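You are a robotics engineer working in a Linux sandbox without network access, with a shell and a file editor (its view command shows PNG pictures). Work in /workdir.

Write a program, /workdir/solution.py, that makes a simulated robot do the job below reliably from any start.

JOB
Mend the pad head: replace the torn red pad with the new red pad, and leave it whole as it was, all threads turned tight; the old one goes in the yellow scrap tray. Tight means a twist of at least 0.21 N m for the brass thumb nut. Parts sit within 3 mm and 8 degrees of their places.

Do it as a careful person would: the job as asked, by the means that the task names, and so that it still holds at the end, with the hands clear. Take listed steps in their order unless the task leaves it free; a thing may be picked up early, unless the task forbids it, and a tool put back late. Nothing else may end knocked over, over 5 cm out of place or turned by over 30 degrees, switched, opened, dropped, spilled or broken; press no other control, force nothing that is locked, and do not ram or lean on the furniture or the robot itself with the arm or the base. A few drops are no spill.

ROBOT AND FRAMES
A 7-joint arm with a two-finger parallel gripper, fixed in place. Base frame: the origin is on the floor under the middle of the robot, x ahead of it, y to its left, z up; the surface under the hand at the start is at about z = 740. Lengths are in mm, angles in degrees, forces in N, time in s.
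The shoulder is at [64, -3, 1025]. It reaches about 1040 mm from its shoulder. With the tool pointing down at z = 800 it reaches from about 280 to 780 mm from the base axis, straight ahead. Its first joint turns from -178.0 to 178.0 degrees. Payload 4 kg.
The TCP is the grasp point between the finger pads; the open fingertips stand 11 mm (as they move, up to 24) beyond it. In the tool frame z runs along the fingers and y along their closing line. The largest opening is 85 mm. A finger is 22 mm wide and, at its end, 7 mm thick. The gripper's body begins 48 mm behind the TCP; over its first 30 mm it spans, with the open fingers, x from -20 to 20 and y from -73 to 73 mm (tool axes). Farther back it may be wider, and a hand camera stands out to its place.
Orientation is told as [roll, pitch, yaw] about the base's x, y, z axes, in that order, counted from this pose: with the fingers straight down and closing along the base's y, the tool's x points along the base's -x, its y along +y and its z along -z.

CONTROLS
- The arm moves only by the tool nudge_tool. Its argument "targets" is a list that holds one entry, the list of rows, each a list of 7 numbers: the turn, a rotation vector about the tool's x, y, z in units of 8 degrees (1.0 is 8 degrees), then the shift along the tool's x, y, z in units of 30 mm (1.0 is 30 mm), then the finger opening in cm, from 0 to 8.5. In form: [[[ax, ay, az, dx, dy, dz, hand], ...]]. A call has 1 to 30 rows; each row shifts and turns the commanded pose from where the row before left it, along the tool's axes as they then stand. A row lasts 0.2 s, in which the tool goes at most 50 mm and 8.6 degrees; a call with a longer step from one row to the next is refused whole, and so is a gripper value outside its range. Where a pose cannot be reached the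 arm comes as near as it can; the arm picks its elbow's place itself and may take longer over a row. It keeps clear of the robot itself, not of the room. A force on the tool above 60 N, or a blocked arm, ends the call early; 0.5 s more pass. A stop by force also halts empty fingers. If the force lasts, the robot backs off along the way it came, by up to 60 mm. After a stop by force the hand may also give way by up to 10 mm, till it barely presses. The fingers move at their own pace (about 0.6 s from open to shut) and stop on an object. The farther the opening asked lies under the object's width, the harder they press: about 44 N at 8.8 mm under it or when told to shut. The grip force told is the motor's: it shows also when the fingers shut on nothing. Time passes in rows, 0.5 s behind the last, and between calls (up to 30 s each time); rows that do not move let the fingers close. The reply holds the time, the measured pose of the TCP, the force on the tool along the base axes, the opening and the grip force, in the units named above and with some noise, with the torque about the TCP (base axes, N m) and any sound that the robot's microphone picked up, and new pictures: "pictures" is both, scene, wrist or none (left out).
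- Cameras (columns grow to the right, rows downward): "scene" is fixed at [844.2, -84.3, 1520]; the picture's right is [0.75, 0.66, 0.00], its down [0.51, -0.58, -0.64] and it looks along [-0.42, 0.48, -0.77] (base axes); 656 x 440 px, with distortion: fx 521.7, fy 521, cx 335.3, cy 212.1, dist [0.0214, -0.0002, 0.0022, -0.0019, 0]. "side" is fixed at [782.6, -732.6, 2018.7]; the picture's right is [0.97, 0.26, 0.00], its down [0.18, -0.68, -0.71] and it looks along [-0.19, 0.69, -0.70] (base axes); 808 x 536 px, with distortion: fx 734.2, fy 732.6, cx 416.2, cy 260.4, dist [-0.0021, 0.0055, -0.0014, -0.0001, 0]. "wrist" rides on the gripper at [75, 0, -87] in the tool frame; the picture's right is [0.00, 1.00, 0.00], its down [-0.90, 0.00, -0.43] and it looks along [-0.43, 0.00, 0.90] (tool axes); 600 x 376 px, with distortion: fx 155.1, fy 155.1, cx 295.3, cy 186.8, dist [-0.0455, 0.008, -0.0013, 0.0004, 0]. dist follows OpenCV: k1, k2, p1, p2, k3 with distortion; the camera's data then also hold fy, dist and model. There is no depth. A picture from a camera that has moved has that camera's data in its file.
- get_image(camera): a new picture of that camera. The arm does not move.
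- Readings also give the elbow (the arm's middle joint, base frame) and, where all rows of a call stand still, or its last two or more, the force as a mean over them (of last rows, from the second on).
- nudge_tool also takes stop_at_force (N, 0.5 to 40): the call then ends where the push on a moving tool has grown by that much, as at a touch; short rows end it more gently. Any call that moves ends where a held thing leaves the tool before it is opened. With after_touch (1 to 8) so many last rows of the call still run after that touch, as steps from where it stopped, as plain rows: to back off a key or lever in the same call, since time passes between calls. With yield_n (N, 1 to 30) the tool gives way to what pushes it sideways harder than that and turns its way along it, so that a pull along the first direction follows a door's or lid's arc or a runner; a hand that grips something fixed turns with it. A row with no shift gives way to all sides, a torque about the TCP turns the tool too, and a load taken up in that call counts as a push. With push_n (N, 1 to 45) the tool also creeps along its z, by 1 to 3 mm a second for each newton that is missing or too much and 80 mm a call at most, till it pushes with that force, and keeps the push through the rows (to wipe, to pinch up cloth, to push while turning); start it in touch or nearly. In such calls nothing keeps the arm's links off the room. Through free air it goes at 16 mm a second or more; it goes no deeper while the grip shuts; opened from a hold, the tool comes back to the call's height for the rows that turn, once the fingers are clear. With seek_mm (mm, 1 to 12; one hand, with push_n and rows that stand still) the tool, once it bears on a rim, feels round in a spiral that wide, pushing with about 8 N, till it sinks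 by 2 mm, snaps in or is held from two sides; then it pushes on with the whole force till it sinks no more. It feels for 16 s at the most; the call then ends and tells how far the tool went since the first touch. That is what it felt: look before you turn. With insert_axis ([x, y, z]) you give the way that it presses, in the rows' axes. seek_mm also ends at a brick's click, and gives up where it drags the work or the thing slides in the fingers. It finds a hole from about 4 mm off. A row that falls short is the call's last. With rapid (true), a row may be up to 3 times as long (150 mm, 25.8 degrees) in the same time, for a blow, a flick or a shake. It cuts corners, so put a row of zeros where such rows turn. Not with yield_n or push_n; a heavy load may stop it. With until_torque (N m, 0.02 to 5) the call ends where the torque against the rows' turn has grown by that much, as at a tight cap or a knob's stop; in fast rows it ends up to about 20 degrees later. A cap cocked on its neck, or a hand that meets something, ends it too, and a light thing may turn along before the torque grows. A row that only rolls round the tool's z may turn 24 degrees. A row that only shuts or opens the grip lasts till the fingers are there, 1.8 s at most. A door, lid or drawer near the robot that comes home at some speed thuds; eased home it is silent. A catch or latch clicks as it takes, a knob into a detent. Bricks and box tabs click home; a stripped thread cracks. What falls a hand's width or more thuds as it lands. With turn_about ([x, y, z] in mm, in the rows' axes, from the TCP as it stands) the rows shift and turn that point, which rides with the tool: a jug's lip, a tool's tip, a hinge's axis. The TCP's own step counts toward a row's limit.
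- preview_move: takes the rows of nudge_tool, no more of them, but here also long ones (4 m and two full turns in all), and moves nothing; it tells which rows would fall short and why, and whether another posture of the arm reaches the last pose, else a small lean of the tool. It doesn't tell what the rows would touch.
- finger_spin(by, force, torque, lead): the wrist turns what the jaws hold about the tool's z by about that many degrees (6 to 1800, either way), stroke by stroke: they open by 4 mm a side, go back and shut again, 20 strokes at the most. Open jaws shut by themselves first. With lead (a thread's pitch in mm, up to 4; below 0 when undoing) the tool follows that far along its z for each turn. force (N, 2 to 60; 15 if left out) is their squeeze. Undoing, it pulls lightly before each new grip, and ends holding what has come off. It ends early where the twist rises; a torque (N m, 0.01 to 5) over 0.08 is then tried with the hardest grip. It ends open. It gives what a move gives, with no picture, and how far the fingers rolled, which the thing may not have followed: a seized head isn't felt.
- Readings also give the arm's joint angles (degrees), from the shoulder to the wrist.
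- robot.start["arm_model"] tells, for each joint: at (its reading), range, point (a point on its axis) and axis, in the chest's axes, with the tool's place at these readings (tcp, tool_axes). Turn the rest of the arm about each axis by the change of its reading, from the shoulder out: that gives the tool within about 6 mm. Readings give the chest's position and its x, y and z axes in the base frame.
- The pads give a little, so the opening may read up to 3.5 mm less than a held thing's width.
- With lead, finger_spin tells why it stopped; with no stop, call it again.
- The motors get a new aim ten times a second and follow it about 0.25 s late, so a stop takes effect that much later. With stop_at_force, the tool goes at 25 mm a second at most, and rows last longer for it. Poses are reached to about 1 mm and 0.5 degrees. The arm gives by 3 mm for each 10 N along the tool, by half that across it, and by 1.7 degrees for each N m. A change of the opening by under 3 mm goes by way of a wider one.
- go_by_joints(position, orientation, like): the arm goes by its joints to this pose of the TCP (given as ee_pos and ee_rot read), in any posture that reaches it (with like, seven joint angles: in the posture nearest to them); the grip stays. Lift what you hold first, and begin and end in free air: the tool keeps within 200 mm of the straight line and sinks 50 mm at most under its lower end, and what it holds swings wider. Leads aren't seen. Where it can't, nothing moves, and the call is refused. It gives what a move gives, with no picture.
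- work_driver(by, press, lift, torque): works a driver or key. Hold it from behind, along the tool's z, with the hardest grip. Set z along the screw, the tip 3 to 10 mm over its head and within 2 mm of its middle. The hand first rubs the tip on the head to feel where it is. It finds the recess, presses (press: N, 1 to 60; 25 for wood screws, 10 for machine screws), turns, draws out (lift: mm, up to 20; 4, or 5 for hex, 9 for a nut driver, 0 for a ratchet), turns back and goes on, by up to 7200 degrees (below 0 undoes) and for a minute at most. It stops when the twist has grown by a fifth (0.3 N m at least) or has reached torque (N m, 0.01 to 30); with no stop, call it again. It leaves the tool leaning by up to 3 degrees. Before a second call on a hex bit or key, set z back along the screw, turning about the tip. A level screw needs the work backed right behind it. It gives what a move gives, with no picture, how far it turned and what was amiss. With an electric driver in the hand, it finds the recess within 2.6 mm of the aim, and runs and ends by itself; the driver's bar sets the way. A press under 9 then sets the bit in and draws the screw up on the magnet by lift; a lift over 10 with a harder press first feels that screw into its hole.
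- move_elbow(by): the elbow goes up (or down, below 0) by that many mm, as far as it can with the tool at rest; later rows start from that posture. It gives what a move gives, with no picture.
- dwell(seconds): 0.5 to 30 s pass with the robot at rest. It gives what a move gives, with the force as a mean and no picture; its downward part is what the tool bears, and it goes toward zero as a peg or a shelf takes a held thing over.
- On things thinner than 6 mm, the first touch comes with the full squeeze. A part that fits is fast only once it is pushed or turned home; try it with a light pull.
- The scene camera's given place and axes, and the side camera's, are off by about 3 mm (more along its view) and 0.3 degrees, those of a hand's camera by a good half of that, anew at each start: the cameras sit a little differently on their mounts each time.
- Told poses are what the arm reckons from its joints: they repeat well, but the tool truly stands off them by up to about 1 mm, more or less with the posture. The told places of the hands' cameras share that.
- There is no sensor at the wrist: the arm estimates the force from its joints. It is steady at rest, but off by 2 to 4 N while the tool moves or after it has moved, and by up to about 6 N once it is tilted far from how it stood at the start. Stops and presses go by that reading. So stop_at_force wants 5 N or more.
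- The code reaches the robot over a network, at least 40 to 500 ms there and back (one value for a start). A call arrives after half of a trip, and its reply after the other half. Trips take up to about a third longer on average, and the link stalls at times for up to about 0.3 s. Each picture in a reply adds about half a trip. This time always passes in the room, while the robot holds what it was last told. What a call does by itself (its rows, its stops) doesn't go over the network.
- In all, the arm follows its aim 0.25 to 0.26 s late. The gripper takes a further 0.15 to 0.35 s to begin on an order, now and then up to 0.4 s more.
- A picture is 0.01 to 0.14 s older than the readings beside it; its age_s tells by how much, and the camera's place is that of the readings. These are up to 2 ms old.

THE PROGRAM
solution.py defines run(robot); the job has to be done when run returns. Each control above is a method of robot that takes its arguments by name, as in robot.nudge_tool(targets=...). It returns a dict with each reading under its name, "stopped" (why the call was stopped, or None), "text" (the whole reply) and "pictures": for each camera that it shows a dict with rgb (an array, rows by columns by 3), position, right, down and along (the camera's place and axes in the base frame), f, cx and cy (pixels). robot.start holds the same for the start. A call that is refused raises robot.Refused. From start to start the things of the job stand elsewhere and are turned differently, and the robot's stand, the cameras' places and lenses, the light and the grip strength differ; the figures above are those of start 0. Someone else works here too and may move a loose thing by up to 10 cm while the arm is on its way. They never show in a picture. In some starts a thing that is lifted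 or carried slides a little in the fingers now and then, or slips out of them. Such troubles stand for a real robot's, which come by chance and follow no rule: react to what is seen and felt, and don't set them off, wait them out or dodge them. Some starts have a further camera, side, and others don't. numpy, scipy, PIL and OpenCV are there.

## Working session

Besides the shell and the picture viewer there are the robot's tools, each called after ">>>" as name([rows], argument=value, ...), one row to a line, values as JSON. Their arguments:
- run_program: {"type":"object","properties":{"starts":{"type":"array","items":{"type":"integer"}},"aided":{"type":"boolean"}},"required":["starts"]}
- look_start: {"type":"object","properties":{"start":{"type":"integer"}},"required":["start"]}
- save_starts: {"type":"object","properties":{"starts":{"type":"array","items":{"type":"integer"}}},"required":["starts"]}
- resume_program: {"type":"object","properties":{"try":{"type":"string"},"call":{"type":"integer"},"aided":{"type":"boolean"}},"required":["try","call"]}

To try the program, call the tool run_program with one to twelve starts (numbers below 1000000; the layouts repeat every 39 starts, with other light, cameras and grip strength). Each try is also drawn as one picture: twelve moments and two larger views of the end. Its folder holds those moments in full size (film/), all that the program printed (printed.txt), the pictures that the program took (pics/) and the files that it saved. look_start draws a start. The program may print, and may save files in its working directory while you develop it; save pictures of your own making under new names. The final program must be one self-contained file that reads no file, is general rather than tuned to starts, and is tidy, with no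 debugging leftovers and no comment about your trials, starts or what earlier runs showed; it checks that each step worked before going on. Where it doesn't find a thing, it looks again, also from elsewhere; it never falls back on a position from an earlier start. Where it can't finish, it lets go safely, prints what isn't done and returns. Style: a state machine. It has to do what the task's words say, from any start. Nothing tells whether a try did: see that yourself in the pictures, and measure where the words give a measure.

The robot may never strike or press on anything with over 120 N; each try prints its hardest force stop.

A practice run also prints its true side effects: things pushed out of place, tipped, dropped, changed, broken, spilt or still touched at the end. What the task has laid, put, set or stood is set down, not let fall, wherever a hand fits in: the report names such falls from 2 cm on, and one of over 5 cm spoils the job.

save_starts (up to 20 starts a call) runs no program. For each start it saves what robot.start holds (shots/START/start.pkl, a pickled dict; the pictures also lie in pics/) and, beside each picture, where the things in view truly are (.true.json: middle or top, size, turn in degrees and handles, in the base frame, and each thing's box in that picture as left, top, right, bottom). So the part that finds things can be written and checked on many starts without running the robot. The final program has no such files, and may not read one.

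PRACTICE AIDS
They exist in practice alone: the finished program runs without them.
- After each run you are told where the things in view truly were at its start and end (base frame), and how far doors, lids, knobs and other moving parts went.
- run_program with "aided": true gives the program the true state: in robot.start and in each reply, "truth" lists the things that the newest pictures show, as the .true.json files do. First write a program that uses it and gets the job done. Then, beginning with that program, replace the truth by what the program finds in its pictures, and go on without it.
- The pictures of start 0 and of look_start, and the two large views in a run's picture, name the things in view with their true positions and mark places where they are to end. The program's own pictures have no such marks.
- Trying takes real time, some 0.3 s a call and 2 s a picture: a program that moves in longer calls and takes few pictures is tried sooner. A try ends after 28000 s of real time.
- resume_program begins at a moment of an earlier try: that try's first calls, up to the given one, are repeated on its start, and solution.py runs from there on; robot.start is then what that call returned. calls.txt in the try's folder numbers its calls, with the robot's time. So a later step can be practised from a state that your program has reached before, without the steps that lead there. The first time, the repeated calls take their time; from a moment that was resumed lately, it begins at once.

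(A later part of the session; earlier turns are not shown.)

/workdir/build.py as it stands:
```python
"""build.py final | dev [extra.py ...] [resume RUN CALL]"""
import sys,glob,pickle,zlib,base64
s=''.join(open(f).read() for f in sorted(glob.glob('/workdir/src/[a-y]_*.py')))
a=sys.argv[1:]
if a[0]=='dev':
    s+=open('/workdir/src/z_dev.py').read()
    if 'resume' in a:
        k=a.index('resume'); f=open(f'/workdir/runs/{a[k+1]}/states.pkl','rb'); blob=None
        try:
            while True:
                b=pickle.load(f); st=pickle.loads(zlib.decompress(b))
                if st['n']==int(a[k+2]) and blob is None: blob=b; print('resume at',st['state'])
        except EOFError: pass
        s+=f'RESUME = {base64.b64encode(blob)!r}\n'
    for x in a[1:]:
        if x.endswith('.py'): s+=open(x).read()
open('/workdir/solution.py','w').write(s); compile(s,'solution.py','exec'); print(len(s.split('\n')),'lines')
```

```bash
cd /workdir && python3 build.py final && awk 'length>120' solution.py; wc -l solution.py; python3 -m pyflakes solution.py 2>/dev/null; grep -n -i -E "truth|start [0-9]|trial|debug|open\(" solution.py | head; cp solution.py /tmp/solution_v11_final.py; diff /tmp/solution_v9_final.py solution.py
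```

```text
1663 lines
1662 solution.py
119c119
< REDDISH, BLUISH, NOT_BLUE = (1, -1, 0), (-1, 0, 1), (1, 0, -1)
---
> REDDISH, BLUISH, DARK_BLUE, NOT_BLUE = (1, -1, 0), (-1, 0, 1), (-1, -1, 1.4), (1, 0, -1)
215a216,217
> BOSS_ENDS = np.array([[[(side * x, y, 10.5) for x in np.arange(69, 78, 0.5)] for y in range(-22, 23)]
>                       for side in (-1, 1)])
219,222c221,225
<     outlines=[Outline(block(246.8, 56.5, 8.7, 8.7), BLUISH)]
<     + [Outline(lathe([(9.5, 8.8)], x), NOT_BLUE) for x in STUDS]
<     + [Outline(lathe([(36.4, 12)], x), NOT_BLUE) for x in POCKETS],
<     profile=(Outline(block(246.4, 56.4, 0, 9.5), BLUISH),),
---
>     outlines=[outline for side, face, boss in ((1, 8.7, 12), (-1, 0.3, 0)) for outline in (
>         Outline(block(246.8, 56.5, face, face), BLUISH, side),
>         *(Outline(lathe([(9.5, face)], x), NOT_BLUE, side) for x in STUDS),
>         *(Outline(lathe([(36.4, boss)], x), NOT_BLUE, side) for x in POCKETS))],
>     profile=(Outline(block(246.4, 56.4, 0, 9.5), DARK_BLUE),),
224,225c227,228
<     grips=(Grip(56, (1.5, 9), 8, ACROSS, (0, -37, 37, -74, 74)),
<            Grip(19, (1.5,), 9, ALONG, (-24, 24), pitches=range(-20, 21, 10)),
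---
>     grips=(Grip(56, (1.5, 10), 8, ACROSS, (0, -37, 37, -74, 74), pitches=(*range(-70, 71, 10), 180)),
>            Grip(19, (1.5, 10), 9, ALONG, (-24, 24), pitches=(*range(-20, 21, 10), -170, 170, 180)),
232a236
>     profile=(Outline(block(149.4, 55.4, 0, 31.8), BRIGHT, sheer=150),),
235a240
>            Grip(64, (7,), 8, ACROSS, (0, -45, 45), pitches=(0,), leans=(-36, -27, 27, 36), spares=(14, 8)),
287c292
<         """Of all poses that look like the given one, the one that is turned most like the other."""
---
>         """Of all poses that look like the given one, the one that points most like the other."""
289c294
<         return max(twins, key=lambda twin: np.trace(twin[:3, :3].T @ other[:3, :3]))
---
>         return max(twins, key=lambda twin: np.diag(twin[:3, :3].T @ other[:3, :3]) @ (2, 1, 1))
420a426,436
> def shows_line(views, strips):
>     """Whether a fine line runs along the strips of points; without enough views of them it is taken to."""
>     contrasts = []
>     for view, strip in itertools.product(views, strips):
>         shade = sample(view.rgb.sum(-1) * (view.hidden == 0), view.project(strip))
>         if shade.min() > 0:
>             shade = np.log(shade + 10)
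>             contrasts.append(np.abs(np.median(shade[:, :-6] - 2 * shade[:, 3:-3] + shade[:, 6:], axis=0)).max())
>     return len(contrasts) < 4 or np.percentile(contrasts, 85) > 0.024
> 
> 
796c812,815
<     """The hand's pose in a part's frame; a pitched hand goes no deeper with its fingers' corners."""
---
>     """The hand's pose in a part's frame.
> 
>     A pitched hand goes no deeper with its fingers' corners; a leaning one turns about its pads.
>     """
800c819,820
<     return base @ frame(x=-6 * slope, z=height, pitch=pitch, roll=lean) @ frame(z=finger_reach(grip.width))
---
>     tips = base @ frame(x=-6 * slope, z=height, pitch=pitch)
>     return tips @ frame(z=abs(lean) / 4, roll=lean) @ frame(z=finger_reach(grip.width) - abs(lean) / 4)
950a971,984
>     def page_turn(self, plate, pose):
>         """The hand's two arcs that turn over a plate lying so: up round one end of its place, and down
>         round the other. None if there is no room for them."""
>         angles = np.arange(0, 91, 5)
>         tips = place(np.array([frame(-123, pitch=-angle) for angle in angles]), [(223, 0, 10)])[:, 0]
>         for side, spin in itertools.product((0, 180), repeat=2):
>             middle = frame(*pose[:2, 3], self.table, bearing(pose[:, 0]) + side)
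>             hand = frame(z=finger_reach(56), yaw=spin)
>             up = [middle @ frame(*tip, pitch=45 - angle) @ hand for tip, angle in zip(tips, angles)]
>             down = [middle @ frame(-x, y, z - 3, pitch=-45) @ hand for x, y, z in tips[:0:-1]]
>             if all(self.workable(end, (74,), plate) > 4 for end in (up[0], up[-1], down[0], raised(down[-1], -16))):
>                 return up, down
>         return None
> 
978,979c1012,1013
<         sideways = abs(hand[2, 1]) > 0.7
<         if sideways:
---
>         lean = np.degrees(np.arcsin(min(abs(hand[2, 1]), 1)))
>         if lean > 20:
983,985c1017,1019
<         rests = () if sideways and not part.is_round else part.shape.rests[1:]
<         last_resorts = [(rest, rest) for rest in rests] or [(0, 41), (0, 53), (0, 65), (0, 90)]
<         for rest, tilt in [(0, 0), (0, 10), (0, 20)] + last_resorts:
---
>         rests = () if lean > 45 and not part.is_round else part.shape.rests[1:]
>         lying = [(rest, rest + beyond) for beyond in (0, 12, 24) for rest in rests]
>         for rest, tilt in [(0, 0), (0, 10), (0, 20)] + (lying or [(0, 41), (0, 53), (0, 65), (0, 90), (180, 180)]):
989c1023
<             regrasps = ([grasp_offset(grip, spin, rest - 42), grasp_offset(grip, spin + 180, 50 - rest)]
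---
>             regrasps = ([grasp_offset(grip, spin, tilt - 42), grasp_offset(grip, spin + 180, 50 - tilt)]
993,994c1027,1029
<                 if (self.workable(raised(pose @ hand, 3), (opening,), part) > 6
<                         and any(self.workable(resting @ offset, (grip.width + 18,), part) > 6 for offset in regrasps)):
---
>                 if self.workable(raised(pose @ hand, 3), (opening,), part) > 6 and (
>                         self.page_turn(part, pose) if rest and part.shape is PLATE else
>                         any(self.workable(resting @ offset, (grip.width + 18,), part) > 6 for offset in regrasps)):
1017a1053,1055
> # How a part lies that has tipped off its seat, ever farther: aside, higher and rolled.
> TIPPED_OFF = ((8, 1, 4), (18, 5, 20), (10, 15, 53), (28, 5, 60), (45, -15, 35))
> 
1020,1021c1058,1059
< State = enum.Enum("State", "POSTURE SURVEY MEASURE PLAN NEXT FIND_TORN LOCATE PICK UNSCREW LIFT PARK "
<                            "SCRAP FIT SCREW TIGHTEN CHECK RECOVER GIVE_UP RETREAT END")
---
> State = enum.Enum("State", "POSTURE SURVEY MEASURE PLAN NEXT FIND_TORN LOCATE PICK UNSCREW TURN_OVER LIFT "
>                            "PARK SCRAP FIT SCREW TIGHTEN CHECK RECOVER GIVE_UP RETREAT END")
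1147a1186,1190
>             for side, (aside, rise, roll) in itertools.product((-1, 1), TIPPED_OFF):
>                 yield part.seat @ pivot @ frame(0, side * aside, rise, roll=-side * roll) @ inverse(pivot)
>             for pose, roll in itertools.product([best()[1]] + found[1:], (-22, 22)):
>                 middle = np.r_[(pose @ pivot)[:2, 3], (part.seat @ pivot)[2, 3]]
>                 yield frame(*middle, bearing(pose[:, 0]), roll=roll) @ inverse(pivot)
1171a1215,1216
>         if part.shape is PLATE and not shows_line(views, place(pose, BOSS_ENDS)):
>             pose = fit_edges(PLATE, views, part.upturned(pose @ frame(z=-2)), TUMBLED, spans=(3, 1.5))[0]
1217c1262
<         if not (arm.feel(raised(goal, 5)) or arm.feel(raised(goal, -15), 6, 1.5)):
---
>         if not (arm.feel(raised(goal, 5)) or arm.feel(raised(goal, -39), 6, 1.5)):
1368a1414,1415
>         if part is self.plate and bench.lies_flat(part.upturned(part.pose)) and bench.page_turn(part, part.pose):
>             return State.TURN_OVER
1420a1468,1486
>     def turn_over(self):
>         """Stands the upturned plate on its end and lays it down the other way; it swivels in the fingers."""
>         arm, plate = self.arm, self.plate
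>         up, down = self.bench.page_turn(plate, plate.pose)
>         self.travel(up[0] @ frame(z=40), 74)
>         arm.trim()
>         if arm.feel(up[0] @ frame(z=1)):
>             raise Setback("the fingers met something at the clamp plate")
>         self.take(plate, PLATE.grips[0])
>         arm.load, arm.hold = plate, inverse(arm.pose) @ plate.pose
>         arm.follow(up + arm.line(raised(up[-1], 15), raised(down[0], 18), 20))
>         if not arm.feel(raised(down[0], -8), 6, 1.5):
>             raise Setback("the clamp plate doesn't stand on its end")
>         arm.load, plate.pose = None, levelled(up[0] @ arm.hold @ frame(pitch=180), self.bench.table)
>         arm.follow(down[1:])
>         arm.feel(raised(arm.aim, -25), 6, 1.5)
>         self.let_go()
>         return State.LOCATE
> 
1443c1509
<         on_edge = 30 < tilt_of(spot) < 80
---
>         on_edge = tilt_of(spot) > 30 and round(tilt_of(spot)) not in part.shape.rests
```

>>> run_program(starts=[165,166,167,168,169,170,171,172,173,174,175,176])

```text
start 165: the program ran to its end; ended at 1040 s after 418 calls; force stops 0; side effects: none; picture: runs/039_start165/film.png
truly, at the start (base frame, mm): blue printing pad middle [539.0, 465.0, 783.0], turned -45.0 degrees; new red pad middle [682.0, 455.0, 761.0], turned -125.0 degrees; white printing pad middle [607.0, 398.0, 783.0], turned -45.0 degrees; clamp plate middle [573.0, 432.0, 777.0], turned -45.0 degrees; dust cover middle [573.0, 432.0, 796.0], turned -45.0 degrees; brass thumb nut middle [498.0, 506.0, 788.0], turned -45.0 degrees; brass thumb nut middle [647.0, 357.0, 788.0], turned -45.0 degrees; torn red pad middle [573.0, 432.0, 783.0], turned -45.0 degrees; yellow scrap tray top [748.0, 251.0, 744.0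], turned -67.0 degrees; scrap tray middle [748.0, 251.0, 760.0], turned -67.0 degrees
truly, at the end (base frame, mm): blue printing pad middle [539.0, 465.0, 783.0], turned -45.0 degrees; new red pad middle [573.0, 431.0, 783.0], turned 135.0 degrees; white printing pad middle [607.0, 398.0, 783.0], turned -45.0 degrees; clamp plate middle [573.0, 432.0, 777.0], turned -45.0 degrees; dust cover middle [573.0, 431.0, 796.0], turned -45.0 degrees; brass thumb nut middle [499.0, 506.0, 788.0], turned -37.0 degrees; brass thumb nut middle [647.0, 357.0, 788.0], turned 36.0 degrees; torn red pad middle [744.0, 250.0, 765.0], turned -29.0 degrees; yellow scrap tray top [748.0, 251.0, 744.0], turned -67.0 degrees; pad head middle [573.0, 431.0, 771.0], turned -45.0 degrees; scrap tray middle [748.0, 251.0, 760.0], turned -67.0 degrees
Done: the new pad is in, both nuts are tight, the cover is on, the torn pad is in the tray.

start 166: the program ran to its end; ended at 977 s after 398 calls; force stops 0; side effects: none; picture: runs/039_start166/film.png
truly, at the start (base frame, mm): blue printing pad middle [539.0, 395.0, 783.0], turned -45.0 degrees; new red pad middle [430.0, 594.0, 761.0], turned -21.0 degrees; white printing pad middle [607.0, 327.0, 783.0], turned -45.0 degrees; clamp plate middle [573.0, 361.0, 777.0], turned -45.0 degrees; dust cover middle [573.0, 361.0, 796.0], turned -45.0 degrees; brass thumb nut middle [498.0, 435.0, 788.0], turned -45.0 degrees; brass thumb nut middle [647.0, 287.0, 788.0], turned -45.0 degrees; torn red pad middle [573.0, 361.0, 783.0], turned -45.0 degrees; yellow scrap tray top [704.0, 91.0, 744.0], turned -26.0 degrees; pad head middle [573.0, 361.0, 771.0], turned -45.0 degrees
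truly, at the end (base frame, mm): blue printing pad middle [538.0, 395.0, 783.0], turned -45.0 degrees; new red pad middle [572.0, 361.0, 783.0], turned -45.0 degrees; white printing pad middle [606.0, 327.0, 783.0], turned -45.0 degrees; clamp plate middle [572.0, 361.0, 777.0], turned -45.0 degrees; dust cover middle [572.0, 361.0, 796.0], turned -45.0 degrees; brass thumb nut middle [498.0, 435.0, 788.0], turned -21.0 degrees; brass thumb nut middle [646.0, 287.0, 788.0], turned 36.0 degrees; torn red pad middle [705.0, 91.0, 765.0], turned -45.0 degrees; yellow scrap tray top [704.0, 91.0, 744.0], turned -26.0 degrees; pad head middle [572.0, 361.0, 771.0], turned -45.0 degrees; scrap tray middle [704.0, 91.0, 760.0], turned -26.0 degrees; leaflet middle [725.0, 511.0, 873.0], turned -47.0 degrees
Done: the new pad is in, both nuts are tight, the cover is on, the torn pad is in the tray.

start 167: the program ran to its end; ended at 1073 s after 450 calls; force stops 0; side effects: none; picture: runs/039_start167/film.png
truly, at the start (base frame, mm): blue printing pad middle [503.0, 430.0, 783.0], turned -45.0 degrees; new red pad middle [603.0, 455.0, 761.0], turned 142.0 degrees; white printing pad middle [571.0, 362.0, 783.0], turned -45.0 degrees; clamp plate middle [537.0, 396.0, 777.0], turned -45.0 degrees; dust cover middle [537.0, 396.0, 796.0], turned -45.0 degrees; brass thumb nut middle [463.0, 470.0, 788.0], turned -45.0 degrees; brass thumb nut middle [612.0, 322.0, 788.0], turned -45.0 degrees; torn red pad middle [537.0, 396.0, 783.0], turned -45.0 degrees; yellow scrap tray top [661.0, 145.0, 744.0], turned -58.0 degrees; pad head middle [537.0, 396.0, 771.0], turned -45.0 degrees; scrap tray middle [661.0, 145.0, 760.0], turned -58.0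 degrees; leaflet middle [627.0, 641.0, 873.0], turned -48.0 degrees
truly, at the end (base frame, mm): blue printing pad middle [503.0, 430.0, 783.0], turned -45.0 degrees; new red pad middle [537.0, 396.0, 783.0], turned -135.0 degrees; white printing pad middle [571.0, 362.0, 783.0], turned -45.0 degrees; clamp plate middle [537.0, 397.0, 777.0], turned -45.0 degrees; dust cover middle [538.0, 396.0, 796.0], turned -45.0 degrees; brass thumb nut middle [463.0, 470.0, 788.0], turned -25.0 degrees; brass thumb nut middle [611.0, 322.0, 788.0], turned -39.0 degrees; torn red pad middle [660.0, 146.0, 765.0], turned -45.0 degrees; yellow scrap tray top [661.0, 145.0, 744.0], turned -58.0 degrees; pad head middle [537.0, 396.0, 771.0], turned -45.0 degrees; scrap tray middle [661.0, 145.0, 760.0], turned -58.0 degrees; leaflet middle [627.0, 641.0, 873.0], turned -48.0 degrees
Done: the new pad is in, both nuts are tight, the cover is on, the torn pad is in the tray.

start 168: the program ran to its end; ended at 1022 s after 399 calls; force stops 0; side effects: none; picture: runs/039_start168/film.png
truly, at the start (base frame, mm): blue printing pad middle [433.0, 430.0, 783.0], turned -45.0 degrees; new red pad middle [275.0, 561.0, 761.0], turned -7.0 degrees; white printing pad middle [500.0, 362.0, 783.0], turned -45.0 degrees; clamp plate middle [467.0, 396.0, 777.0], turned -45.0 degrees; dust cover middle [467.0, 396.0, 796.0], turned -45.0 degrees; brass thumb nut middle [392.0, 470.0, 788.0], turned -45.0 degrees; brass thumb nut middle [541.0, 322.0, 788.0], turned -45.0 degrees; torn red pad middle [467.0, 396.0, 783.0], turned -45.0 degrees; yellow scrap tray top [609.0, 208.0, 744.0], turned -62.0 degrees; scrap tray middle [609.0, 208.0, 760.0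], turned -62.0 degrees; pad head middle [467.0, 396.0, 771.0], turned -45.0 degrees
truly, at the end (base frame, mm): blue printing pad middle [433.0, 430.0, 783.0], turned -45.0 degrees; new red pad middle [467.0, 396.0, 783.0], turned -46.0 degrees; white printing pad middle [501.0, 362.0, 783.0], turned -45.0 degrees; clamp plate middle [467.0, 396.0, 777.0], turned -45.0 degrees; dust cover middle [467.0, 396.0, 796.0], turned -45.0 degrees; brass thumb nut middle [392.0, 470.0, 788.0], turned -20.0 degrees; brass thumb nut middle [541.0, 322.0, 788.0], turned 20.0 degrees; torn red pad middle [604.0, 207.0, 765.0], turned -45.0 degrees; yellow scrap tray top [609.0, 208.0, 744.0], turned -62.0 degrees; pad head middle [467.0, 396.0, 771.0], turned -45.0 degrees; scrap tray middle [609.0, 208.0, 760.0], turned -62.0 degrees; leaflet middle [467.0, 624.0, 873.0], turned -46.0 degrees
Done: the new pad is in, both nuts are tight, the cover is on, the torn pad is in the tray.

start 169: the program ran to its end; ended at 993 s after 428 calls; force stops 0; side effects: none; picture: runs/039_start169/film.png
truly, at the start (base frame, mm): blue printing pad middle [468.0, 395.0, 783.0], turned -45.0 degrees; new red pad middle [330.0, 490.0, 761.0], turned -11.0 degrees; white printing pad middle [536.0, 327.0, 783.0], turned -45.0 degrees; clamp plate middle [502.0, 361.0, 777.0], turned -45.0 degrees; dust cover middle [502.0, 361.0, 796.0], turned -45.0 degrees; brass thumb nut middle [428.0, 435.0, 788.0], turned -45.0 degrees; brass thumb nut middle [576.0, 287.0, 788.0], turned -45.0 degrees; torn red pad middle [502.0, 361.0, 783.0], turned -45.0 degrees; yellow scrap tray top [757.0, 273.0, 744.0], turned -29.0 degrees; pad head middle [502.0, 361.0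, 771.0], turned -45.0 degrees; scrap tray middle [757.0, 273.0, 760.0], turned -29.0 degrees
truly, at the end (base frame, mm): blue printing pad middle [467.0, 395.0, 783.0], turned -45.0 degrees; new red pad middle [502.0, 361.0, 783.0], turned -45.0 degrees; white printing pad middle [535.0, 327.0, 783.0], turned -45.0 degrees; clamp plate middle [502.0, 360.0, 777.0], turned -45.0 degrees; dust cover middle [502.0, 360.0, 796.0], turned -45.0 degrees; brass thumb nut middle [427.0, 435.0, 788.0], turned -25.0 degrees; brass thumb nut middle [576.0, 287.0, 788.0], turned 36.0 degrees; torn red pad middle [758.0, 269.0, 765.0], turned -29.0 degrees; yellow scrap tray top [757.0, 273.0, 744.0], turned -29.0 degrees; pad head middle [501.0, 361.0, 771.0], turned -45.0 degrees; leaflet middle [550.0, 585.0, 873.0], turned -31.0 degrees; scrap tray middle [757.0, 273.0, 760.0], turned -29.0 degrees
Done: the new pad is in, both nuts are tight, the cover is on, the torn pad is in the tray.

start 170: the program ran to its end; ended at 1191 s after 448 calls; force stops 0; side effects: none; picture: runs/039_start170/film.png
truly, at the start (base frame, mm): blue printing pad middle [326.0, 536.0, 783.0], turned -45.0 degrees; new red pad middle [354.0, 670.0, 761.0], turned -91.0 degrees; white printing pad middle [394.0, 468.0, 783.0], turned -45.0 degrees; clamp plate middle [360.0, 502.0, 777.0], turned -45.0 degrees; dust cover middle [360.0, 502.0, 796.0], turned -45.0 degrees; brass thumb nut middle [286.0, 576.0, 788.0], turned -45.0 degrees; brass thumb nut middle [435.0, 428.0, 788.0], turned -45.0 degrees; torn red pad middle [360.0, 502.0, 783.0], turned -45.0 degrees; yellow scrap tray top [621.0, 362.0, 744.0], turned -60.0 degrees; scrap tray middle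 [621.0, 362.0, 760.0], turned -60.0 degrees
truly, at the end (base frame, mm): blue printing pad middle [327.0, 536.0, 783.0], turned -45.0 degrees; new red pad middle [361.0, 502.0, 783.0], turned -135.0 degrees; white printing pad middle [394.0, 468.0, 783.0], turned -45.0 degrees; clamp plate middle [361.0, 501.0, 777.0], turned -45.0 degrees; dust cover middle [361.0, 501.0, 796.0], turned -45.0 degrees; brass thumb nut middle [286.0, 576.0, 788.0], turned -33.0 degrees; brass thumb nut middle [435.0, 428.0, 788.0], turned 5.0 degrees; torn red pad middle [625.0, 355.0, 765.0], turned -45.0 degrees; yellow scrap tray top [621.0, 362.0, 744.0], turned -60.0 degrees; pad head middle [360.0, 502.0, 771.0], turned -45.0 degrees; scrap tray middle [621.0, 362.0, 760.0], turned -60.0 degrees
Done: the new pad is in, both nuts are tight, the cover is on, the torn pad is in the tray.

start 171: the program ran to its end; ended at 1021 s after 420 calls; force stops 0; side effects: none; picture: runs/039_start171/film.png
truly, at the start (base frame, mm): blue printing pad middle [433.0, 501.0, 783.0], turned -45.0 degrees; new red pad middle [203.0, 563.0, 761.0], turned 56.0 degrees; white printing pad middle [500.0, 433.0, 783.0], turned -45.0 degrees; clamp plate middle [467.0, 467.0, 777.0], turned -45.0 degrees; dust cover middle [467.0, 467.0, 796.0], turned -45.0 degrees; brass thumb nut middle [392.0, 541.0, 788.0], turned -45.0 degrees; brass thumb nut middle [541.0, 393.0, 788.0], turned -45.0 degrees; torn red pad middle [467.0, 467.0, 783.0], turned -45.0 degrees; yellow scrap tray top [604.0, 206.0, 744.0], turned -45.0 degrees; scrap tray middle [604.0, 206.0, 760.0], turned -45.0 degrees; pad head middle [467.0, 467.0, 771.0], turned -45.0 degrees; leaflet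 middle [624.0, 643.0, 873.0], turned -36.0 degrees
truly, at the end (base frame, mm): blue printing pad middle [432.0, 501.0, 783.0], turned -45.0 degrees; new red pad middle [467.0, 467.0, 783.0], turned 45.0 degrees; white printing pad middle [500.0, 433.0, 783.0], turned -45.0 degrees; clamp plate middle [466.0, 467.0, 777.0], turned -45.0 degrees; dust cover middle [466.0, 467.0, 796.0], turned -45.0 degrees; brass thumb nut middle [392.0, 541.0, 788.0], turned -23.0 degrees; brass thumb nut middle [541.0, 392.0, 788.0], turned 19.0 degrees; torn red pad middle [604.0, 203.0, 765.0], turned -45.0 degrees; yellow scrap tray top [604.0, 206.0, 744.0], turned -45.0 degrees; pad head middle [466.0, 467.0, 771.0], turned -45.0 degrees; scrap tray middle [604.0, 206.0, 760.0], turned -45.0 degrees; leaflet middle [624.0, 643.0, 873.0], turned -36.0 degrees
Done: the new pad is in, both nuts are tight, the cover is on, the torn pad is in the tray.

start 172: the program ran to its end; ended at 909 s after 399 calls; force stops 0; side effects: none; picture: runs/039_start172/film.png
truly, at the start (base frame, mm): blue printing pad middle [468.0, 465.0, 783.0], turned -45.0 degrees; new red pad middle [313.0, 519.0, 761.0], turned -166.0 degrees; white printing pad middle [536.0, 398.0, 783.0], turned -45.0 degrees; clamp plate middle [502.0, 432.0, 777.0], turned -45.0 degrees; dust cover middle [502.0, 432.0, 796.0], turned -45.0 degrees; brass thumb nut middle [428.0, 506.0, 788.0], turned -45.0 degrees; brass thumb nut middle [576.0, 357.0, 788.0], turned -45.0 degrees; torn red pad middle [502.0, 432.0, 783.0], turned -45.0 degrees; yellow scrap tray top [702.0, 196.0, 744.0], turned -67.0 degrees; pad head middle [502.0, 432.0, 771.0], turned -45.0 degrees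; leaflet middle [531.0, 654.0, 873.0], turned -47.0 degrees
truly, at the end (base frame, mm): blue printing pad middle [468.0, 466.0, 783.0], turned -45.0 degrees; new red pad middle [502.0, 432.0, 783.0], turned 136.0 degrees; white printing pad middle [535.0, 398.0, 783.0], turned -45.0 degrees; clamp plate middle [501.0, 432.0, 777.0], turned -45.0 degrees; dust cover middle [502.0, 432.0, 796.0], turned -45.0 degrees; brass thumb nut middle [427.0, 506.0, 788.0], turned -24.0 degrees; brass thumb nut middle [576.0, 357.0, 788.0], turned 18.0 degrees; torn red pad middle [704.0, 193.0, 765.0], turned -45.0 degrees; yellow scrap tray top [703.0, 196.0, 744.0], turned -67.0 degrees; pad head middle [502.0, 432.0, 771.0], turned -45.0 degrees; leaflet middle [531.0, 654.0, 873.0], turned -47.0 degrees; scrap tray middle [703.0, 196.0, 760.0], turned -67.0 degrees
Done: the new pad is in, both nuts are tight, the cover is on, the torn pad is in the tray.

start 173: the program ran to its end; ended at 982 s after 403 calls; force stops 0; side effects: none; picture: runs/039_start173/film.png
truly, at the start (base frame, mm): blue printing pad middle [468.0, 465.0, 783.0], turned -45.0 degrees; new red pad middle [355.0, 572.0, 761.0], turned -21.0 degrees; white printing pad middle [536.0, 398.0, 783.0], turned -45.0 degrees; clamp plate middle [502.0, 432.0, 777.0], turned -45.0 degrees; dust cover middle [502.0, 432.0, 796.0], turned -45.0 degrees; brass thumb nut middle [428.0, 506.0, 788.0], turned -45.0 degrees; brass thumb nut middle [576.0, 357.0, 788.0], turned -45.0 degrees; torn red pad middle [502.0, 432.0, 783.0], turned -45.0 degrees; yellow scrap tray top [681.0, 244.0, 744.0], turned -60.0 degrees; pad head middle [502.0, 432.0, 771.0], turned -45.0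 degrees; scrap tray middle [681.0, 244.0, 760.0], turned -60.0 degrees
truly, at the end (base frame, mm): blue printing pad middle [468.0, 466.0, 783.0], turned -45.0 degrees; new red pad middle [502.0, 431.0, 783.0], turned -45.0 degrees; white printing pad middle [536.0, 398.0, 783.0], turned -45.0 degrees; clamp plate middle [501.0, 432.0, 777.0], turned -45.0 degrees; dust cover middle [502.0, 432.0, 796.0], turned -45.0 degrees; brass thumb nut middle [427.0, 506.0, 788.0], turned -5.0 degrees; brass thumb nut middle [576.0, 358.0, 788.0], turned 21.0 degrees; torn red pad middle [685.0, 240.0, 765.0], turned -45.0 degrees; yellow scrap tray top [681.0, 244.0, 744.0], turned -60.0 degrees; pad head middle [502.0, 432.0, 771.0], turned -45.0 degrees; scrap tray middle [681.0, 244.0, 760.0], turned -60.0 degrees
Done: the new pad is in, both nuts are tight, the cover is on, the torn pad is in the tray.

start 174: the program ran to its end; ended at 1126 s after 436 calls; force stops 0; side effects: none; picture: runs/039_start174/film.png
truly, at the start (base frame, mm): blue printing pad middle [397.0, 536.0, 783.0], turned -45.0 degrees; new red pad middle [303.0, 465.0, 761.0], turned -151.0 degrees; white printing pad middle [465.0, 468.0, 783.0], turned -45.0 degrees; clamp plate middle [431.0, 502.0, 777.0], turned -45.0 degrees; dust cover middle [431.0, 502.0, 796.0], turned -45.0 degrees; brass thumb nut middle [357.0, 576.0, 788.0], turned -45.0 degrees; brass thumb nut middle [505.0, 428.0, 788.0], turned -45.0 degrees; torn red pad middle [431.0, 502.0, 783.0], turned -45.0 degrees; yellow scrap tray top [616.0, 273.0, 744.0], turned -35.0 degrees; pad head middle [431.0, 502.0, 771.0], turned -45.0 degrees; scrap tray middle [616.0, 273.0, 760.0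], turned -35.0 degrees
truly, at the end (base frame, mm): blue printing pad middle [397.0, 536.0, 783.0], turned -45.0 degrees; new red pad middle [431.0, 502.0, 783.0], turned -135.0 degrees; white printing pad middle [465.0, 469.0, 783.0], turned -45.0 degrees; clamp plate middle [431.0, 503.0, 777.0], turned -45.0 degrees; dust cover middle [432.0, 502.0, 796.0], turned -45.0 degrees; brass thumb nut middle [357.0, 577.0, 788.0], turned -24.0 degrees; brass thumb nut middle [505.0, 428.0, 788.0], turned 19.0 degrees; torn red pad middle [621.0, 270.0, 765.0], turned -45.0 degrees; yellow scrap tray top [616.0, 273.0, 744.0], turned -35.0 degrees; pad head middle [431.0, 502.0, 771.0], turned -45.0 degrees; scrap tray middle [616.0, 273.0, 760.0], turned -35.0 degrees; leaflet middle [653.0, 639.0, 873.0], turned -32.0 degrees
Done: the new pad is in, both nuts are tight, the cover is on, the torn pad is in the tray.

start 175: the program ran to its end; ended at 1141 s after 445 calls; force stops 0; side effects: none; picture: runs/039_start175/film.png
truly, at the start (base frame, mm): blue printing pad middle [433.0, 359.0, 783.0], turned -45.0 degrees; new red pad middle [274.0, 365.0, 761.0], turned -63.0 degrees; white printing pad middle [501.0, 292.0, 783.0], turned -45.0 degrees; clamp plate middle [467.0, 325.0, 777.0], turned -45.0 degrees; dust cover middle [467.0, 325.0, 796.0], turned -45.0 degrees; brass thumb nut middle [392.0, 400.0, 788.0], turned -45.0 degrees; brass thumb nut middle [541.0, 251.0, 788.0], turned -45.0 degrees; torn red pad middle [467.0, 325.0, 783.0], turned -45.0 degrees; yellow scrap tray top [696.0, 190.0, 744.0], turned -38.0 degrees; scrap tray middle [696.0, 190.0, 760.0], turned -38.0 degrees; pad head middle [467.0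, 325.0, 771.0], turned -45.0 degrees
truly, at the end (base frame, mm): blue printing pad middle [432.0, 360.0, 783.0], turned -45.0 degrees; new red pad middle [466.0, 325.0, 783.0], turned -45.0 degrees; white printing pad middle [500.0, 292.0, 783.0], turned -45.0 degrees; clamp plate middle [467.0, 326.0, 777.0], turned -45.0 degrees; dust cover middle [467.0, 325.0, 796.0], turned -45.0 degrees; brass thumb nut middle [392.0, 400.0, 788.0], turned -24.0 degrees; brass thumb nut middle [541.0, 252.0, 788.0], turned 52.0 degrees; torn red pad middle [697.0, 187.0, 765.0], turned -45.0 degrees; yellow scrap tray top [696.0, 190.0, 744.0], turned -38.0 degrees; pad head middle [466.0, 326.0, 771.0], turned -45.0 degrees; scrap tray middle [696.0, 190.0, 760.0], turned -38.0 degrees; leaflet middle [652.0, 488.0, 873.0], turned -45.0 degrees
Done: the new pad is in, both nuts are tight, the cover is on, the torn pad is in the tray.

start 176: the program ran to its end; ended at 1079 s after 444 calls; force stops 0; side effects: none; picture: runs/039_start176/film.png
truly, at the start (base frame, mm): blue printing pad middle [468.0, 536.0, 783.0], turned -45.0 degrees; new red pad middle [403.0, 693.0, 761.0], turned -100.0 degrees; white printing pad middle [536.0, 468.0, 783.0], turned -45.0 degrees; clamp plate middle [502.0, 502.0, 777.0], turned -45.0 degrees; dust cover middle [502.0, 502.0, 796.0], turned -45.0 degrees; brass thumb nut middle [428.0, 576.0, 788.0], turned -45.0 degrees; brass thumb nut middle [576.0, 428.0, 788.0], turned -45.0 degrees; torn red pad middle [502.0, 502.0, 783.0], turned -45.0 degrees; yellow scrap tray top [695.0, 267.0, 744.0], turned -56.0 degrees; scrap tray middle [695.0, 267.0, 760.0], turned -56.0 degrees
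truly, at the end (base frame, mm): blue printing pad middle [468.0, 536.0, 783.0], turned -45.0 degrees; new red pad middle [503.0, 502.0, 783.0], turned -135.0 degrees; white printing pad middle [536.0, 468.0, 783.0], turned -45.0 degrees; clamp plate middle [502.0, 502.0, 777.0], turned -45.0 degrees; dust cover middle [502.0, 502.0, 796.0], turned -45.0 degrees; brass thumb nut middle [428.0, 576.0, 788.0], turned -39.0 degrees; brass thumb nut middle [577.0, 428.0, 788.0], turned 18.0 degrees; torn red pad middle [691.0, 267.0, 765.0], turned -59.0 degrees; yellow scrap tray top [695.0, 267.0, 744.0], turned -56.0 degrees; pad head middle [502.0, 502.0, 771.0], turned -45.0 degrees; scrap tray middle [695.0, 267.0, 760.0], turned -56.0 degrees
Done: the new pad is in, both nuts are tight, the cover is on, the torn pad is in the tray.
```

View /workdir/runs/039_start170/film.png

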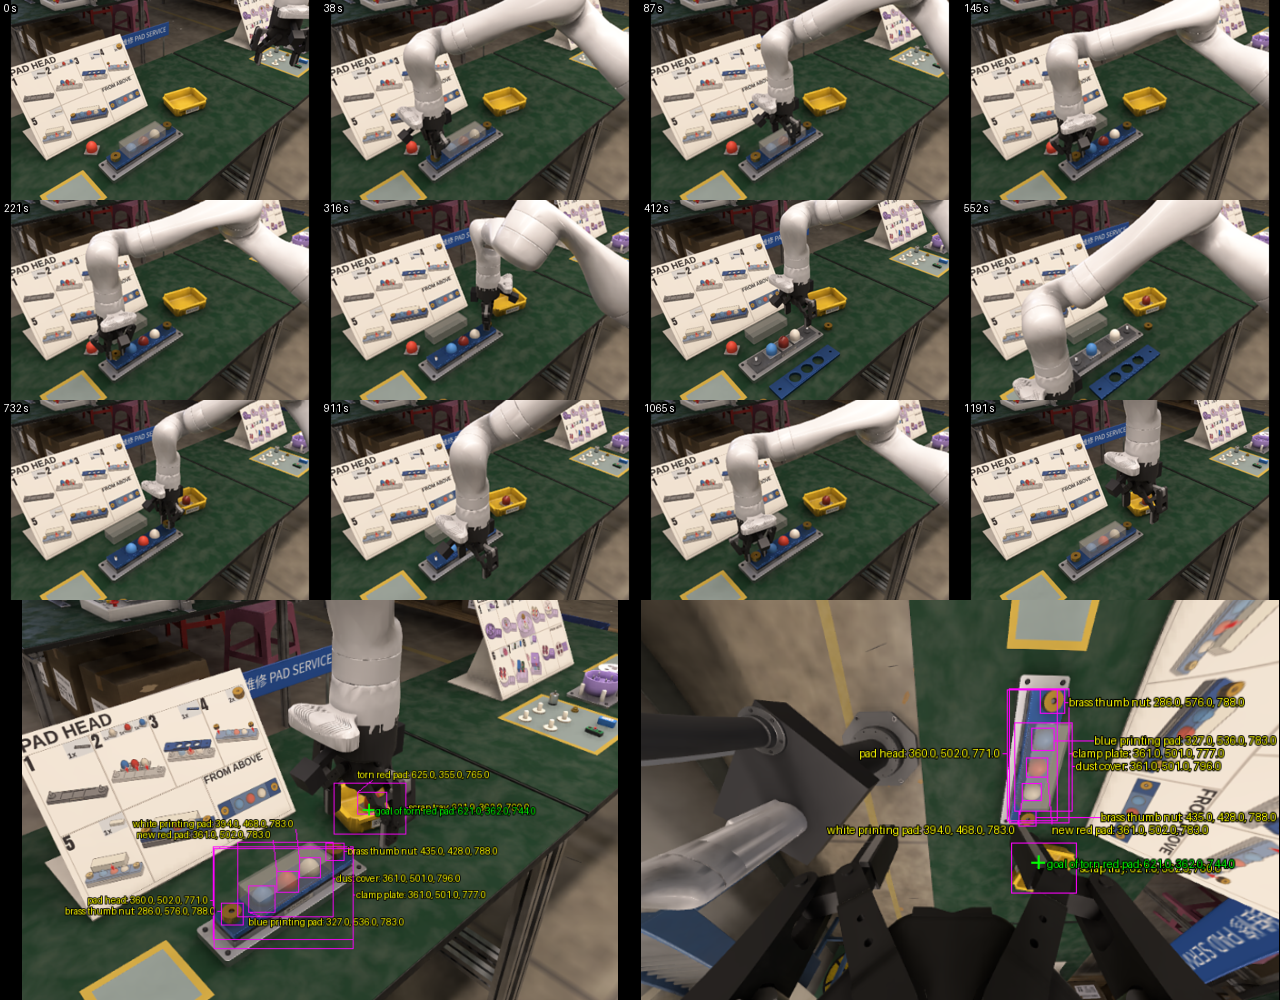

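```bash
cd /workdir; ls runs/039_start170; tail -25 runs/039_start170/calls.txt | cut -c1-260; grep -n finger_spin runs/039_start170/calls.txt | cut -c1-300
```

```text
calls.txt
film
film.png
pics
printed.txt
solution.py
424 1144.8 s nudge_tool
425 1146.4 s nudge_tool
426 1148.7 s nudge_tool
427 1150.0 s nudge_tool
428 1151.3 s nudge_tool
429 1152.5 s nudge_tool
430 1153.8 s nudge_tool
431 1155.2 s nudge_tool
432 1156.5 s nudge_tool
433 1158.6 s nudge_tool
434 1160.1 s nudge_tool
435 1161.2 s nudge_tool
436 1162.2 s nudge_tool
437 1164.3 s nudge_tool
438 1166.2 s nudge_tool
439 1170.6 s nudge_tool
440 1171.7 s nudge_tool
441 1176.2 s nudge_tool
442 1177.3 s nudge_tool
443 1180.0 s nudge_tool
444 1181.1 s nudge_tool
445 1184.1 s nudge_tool
446 1185.2 s nudge_tool
447 1187.3 s nudge_tool
448 1190.7 s nudge_tool
315:315 849.7 s finger_spin
403:403 1101.7 s finger_spin
```

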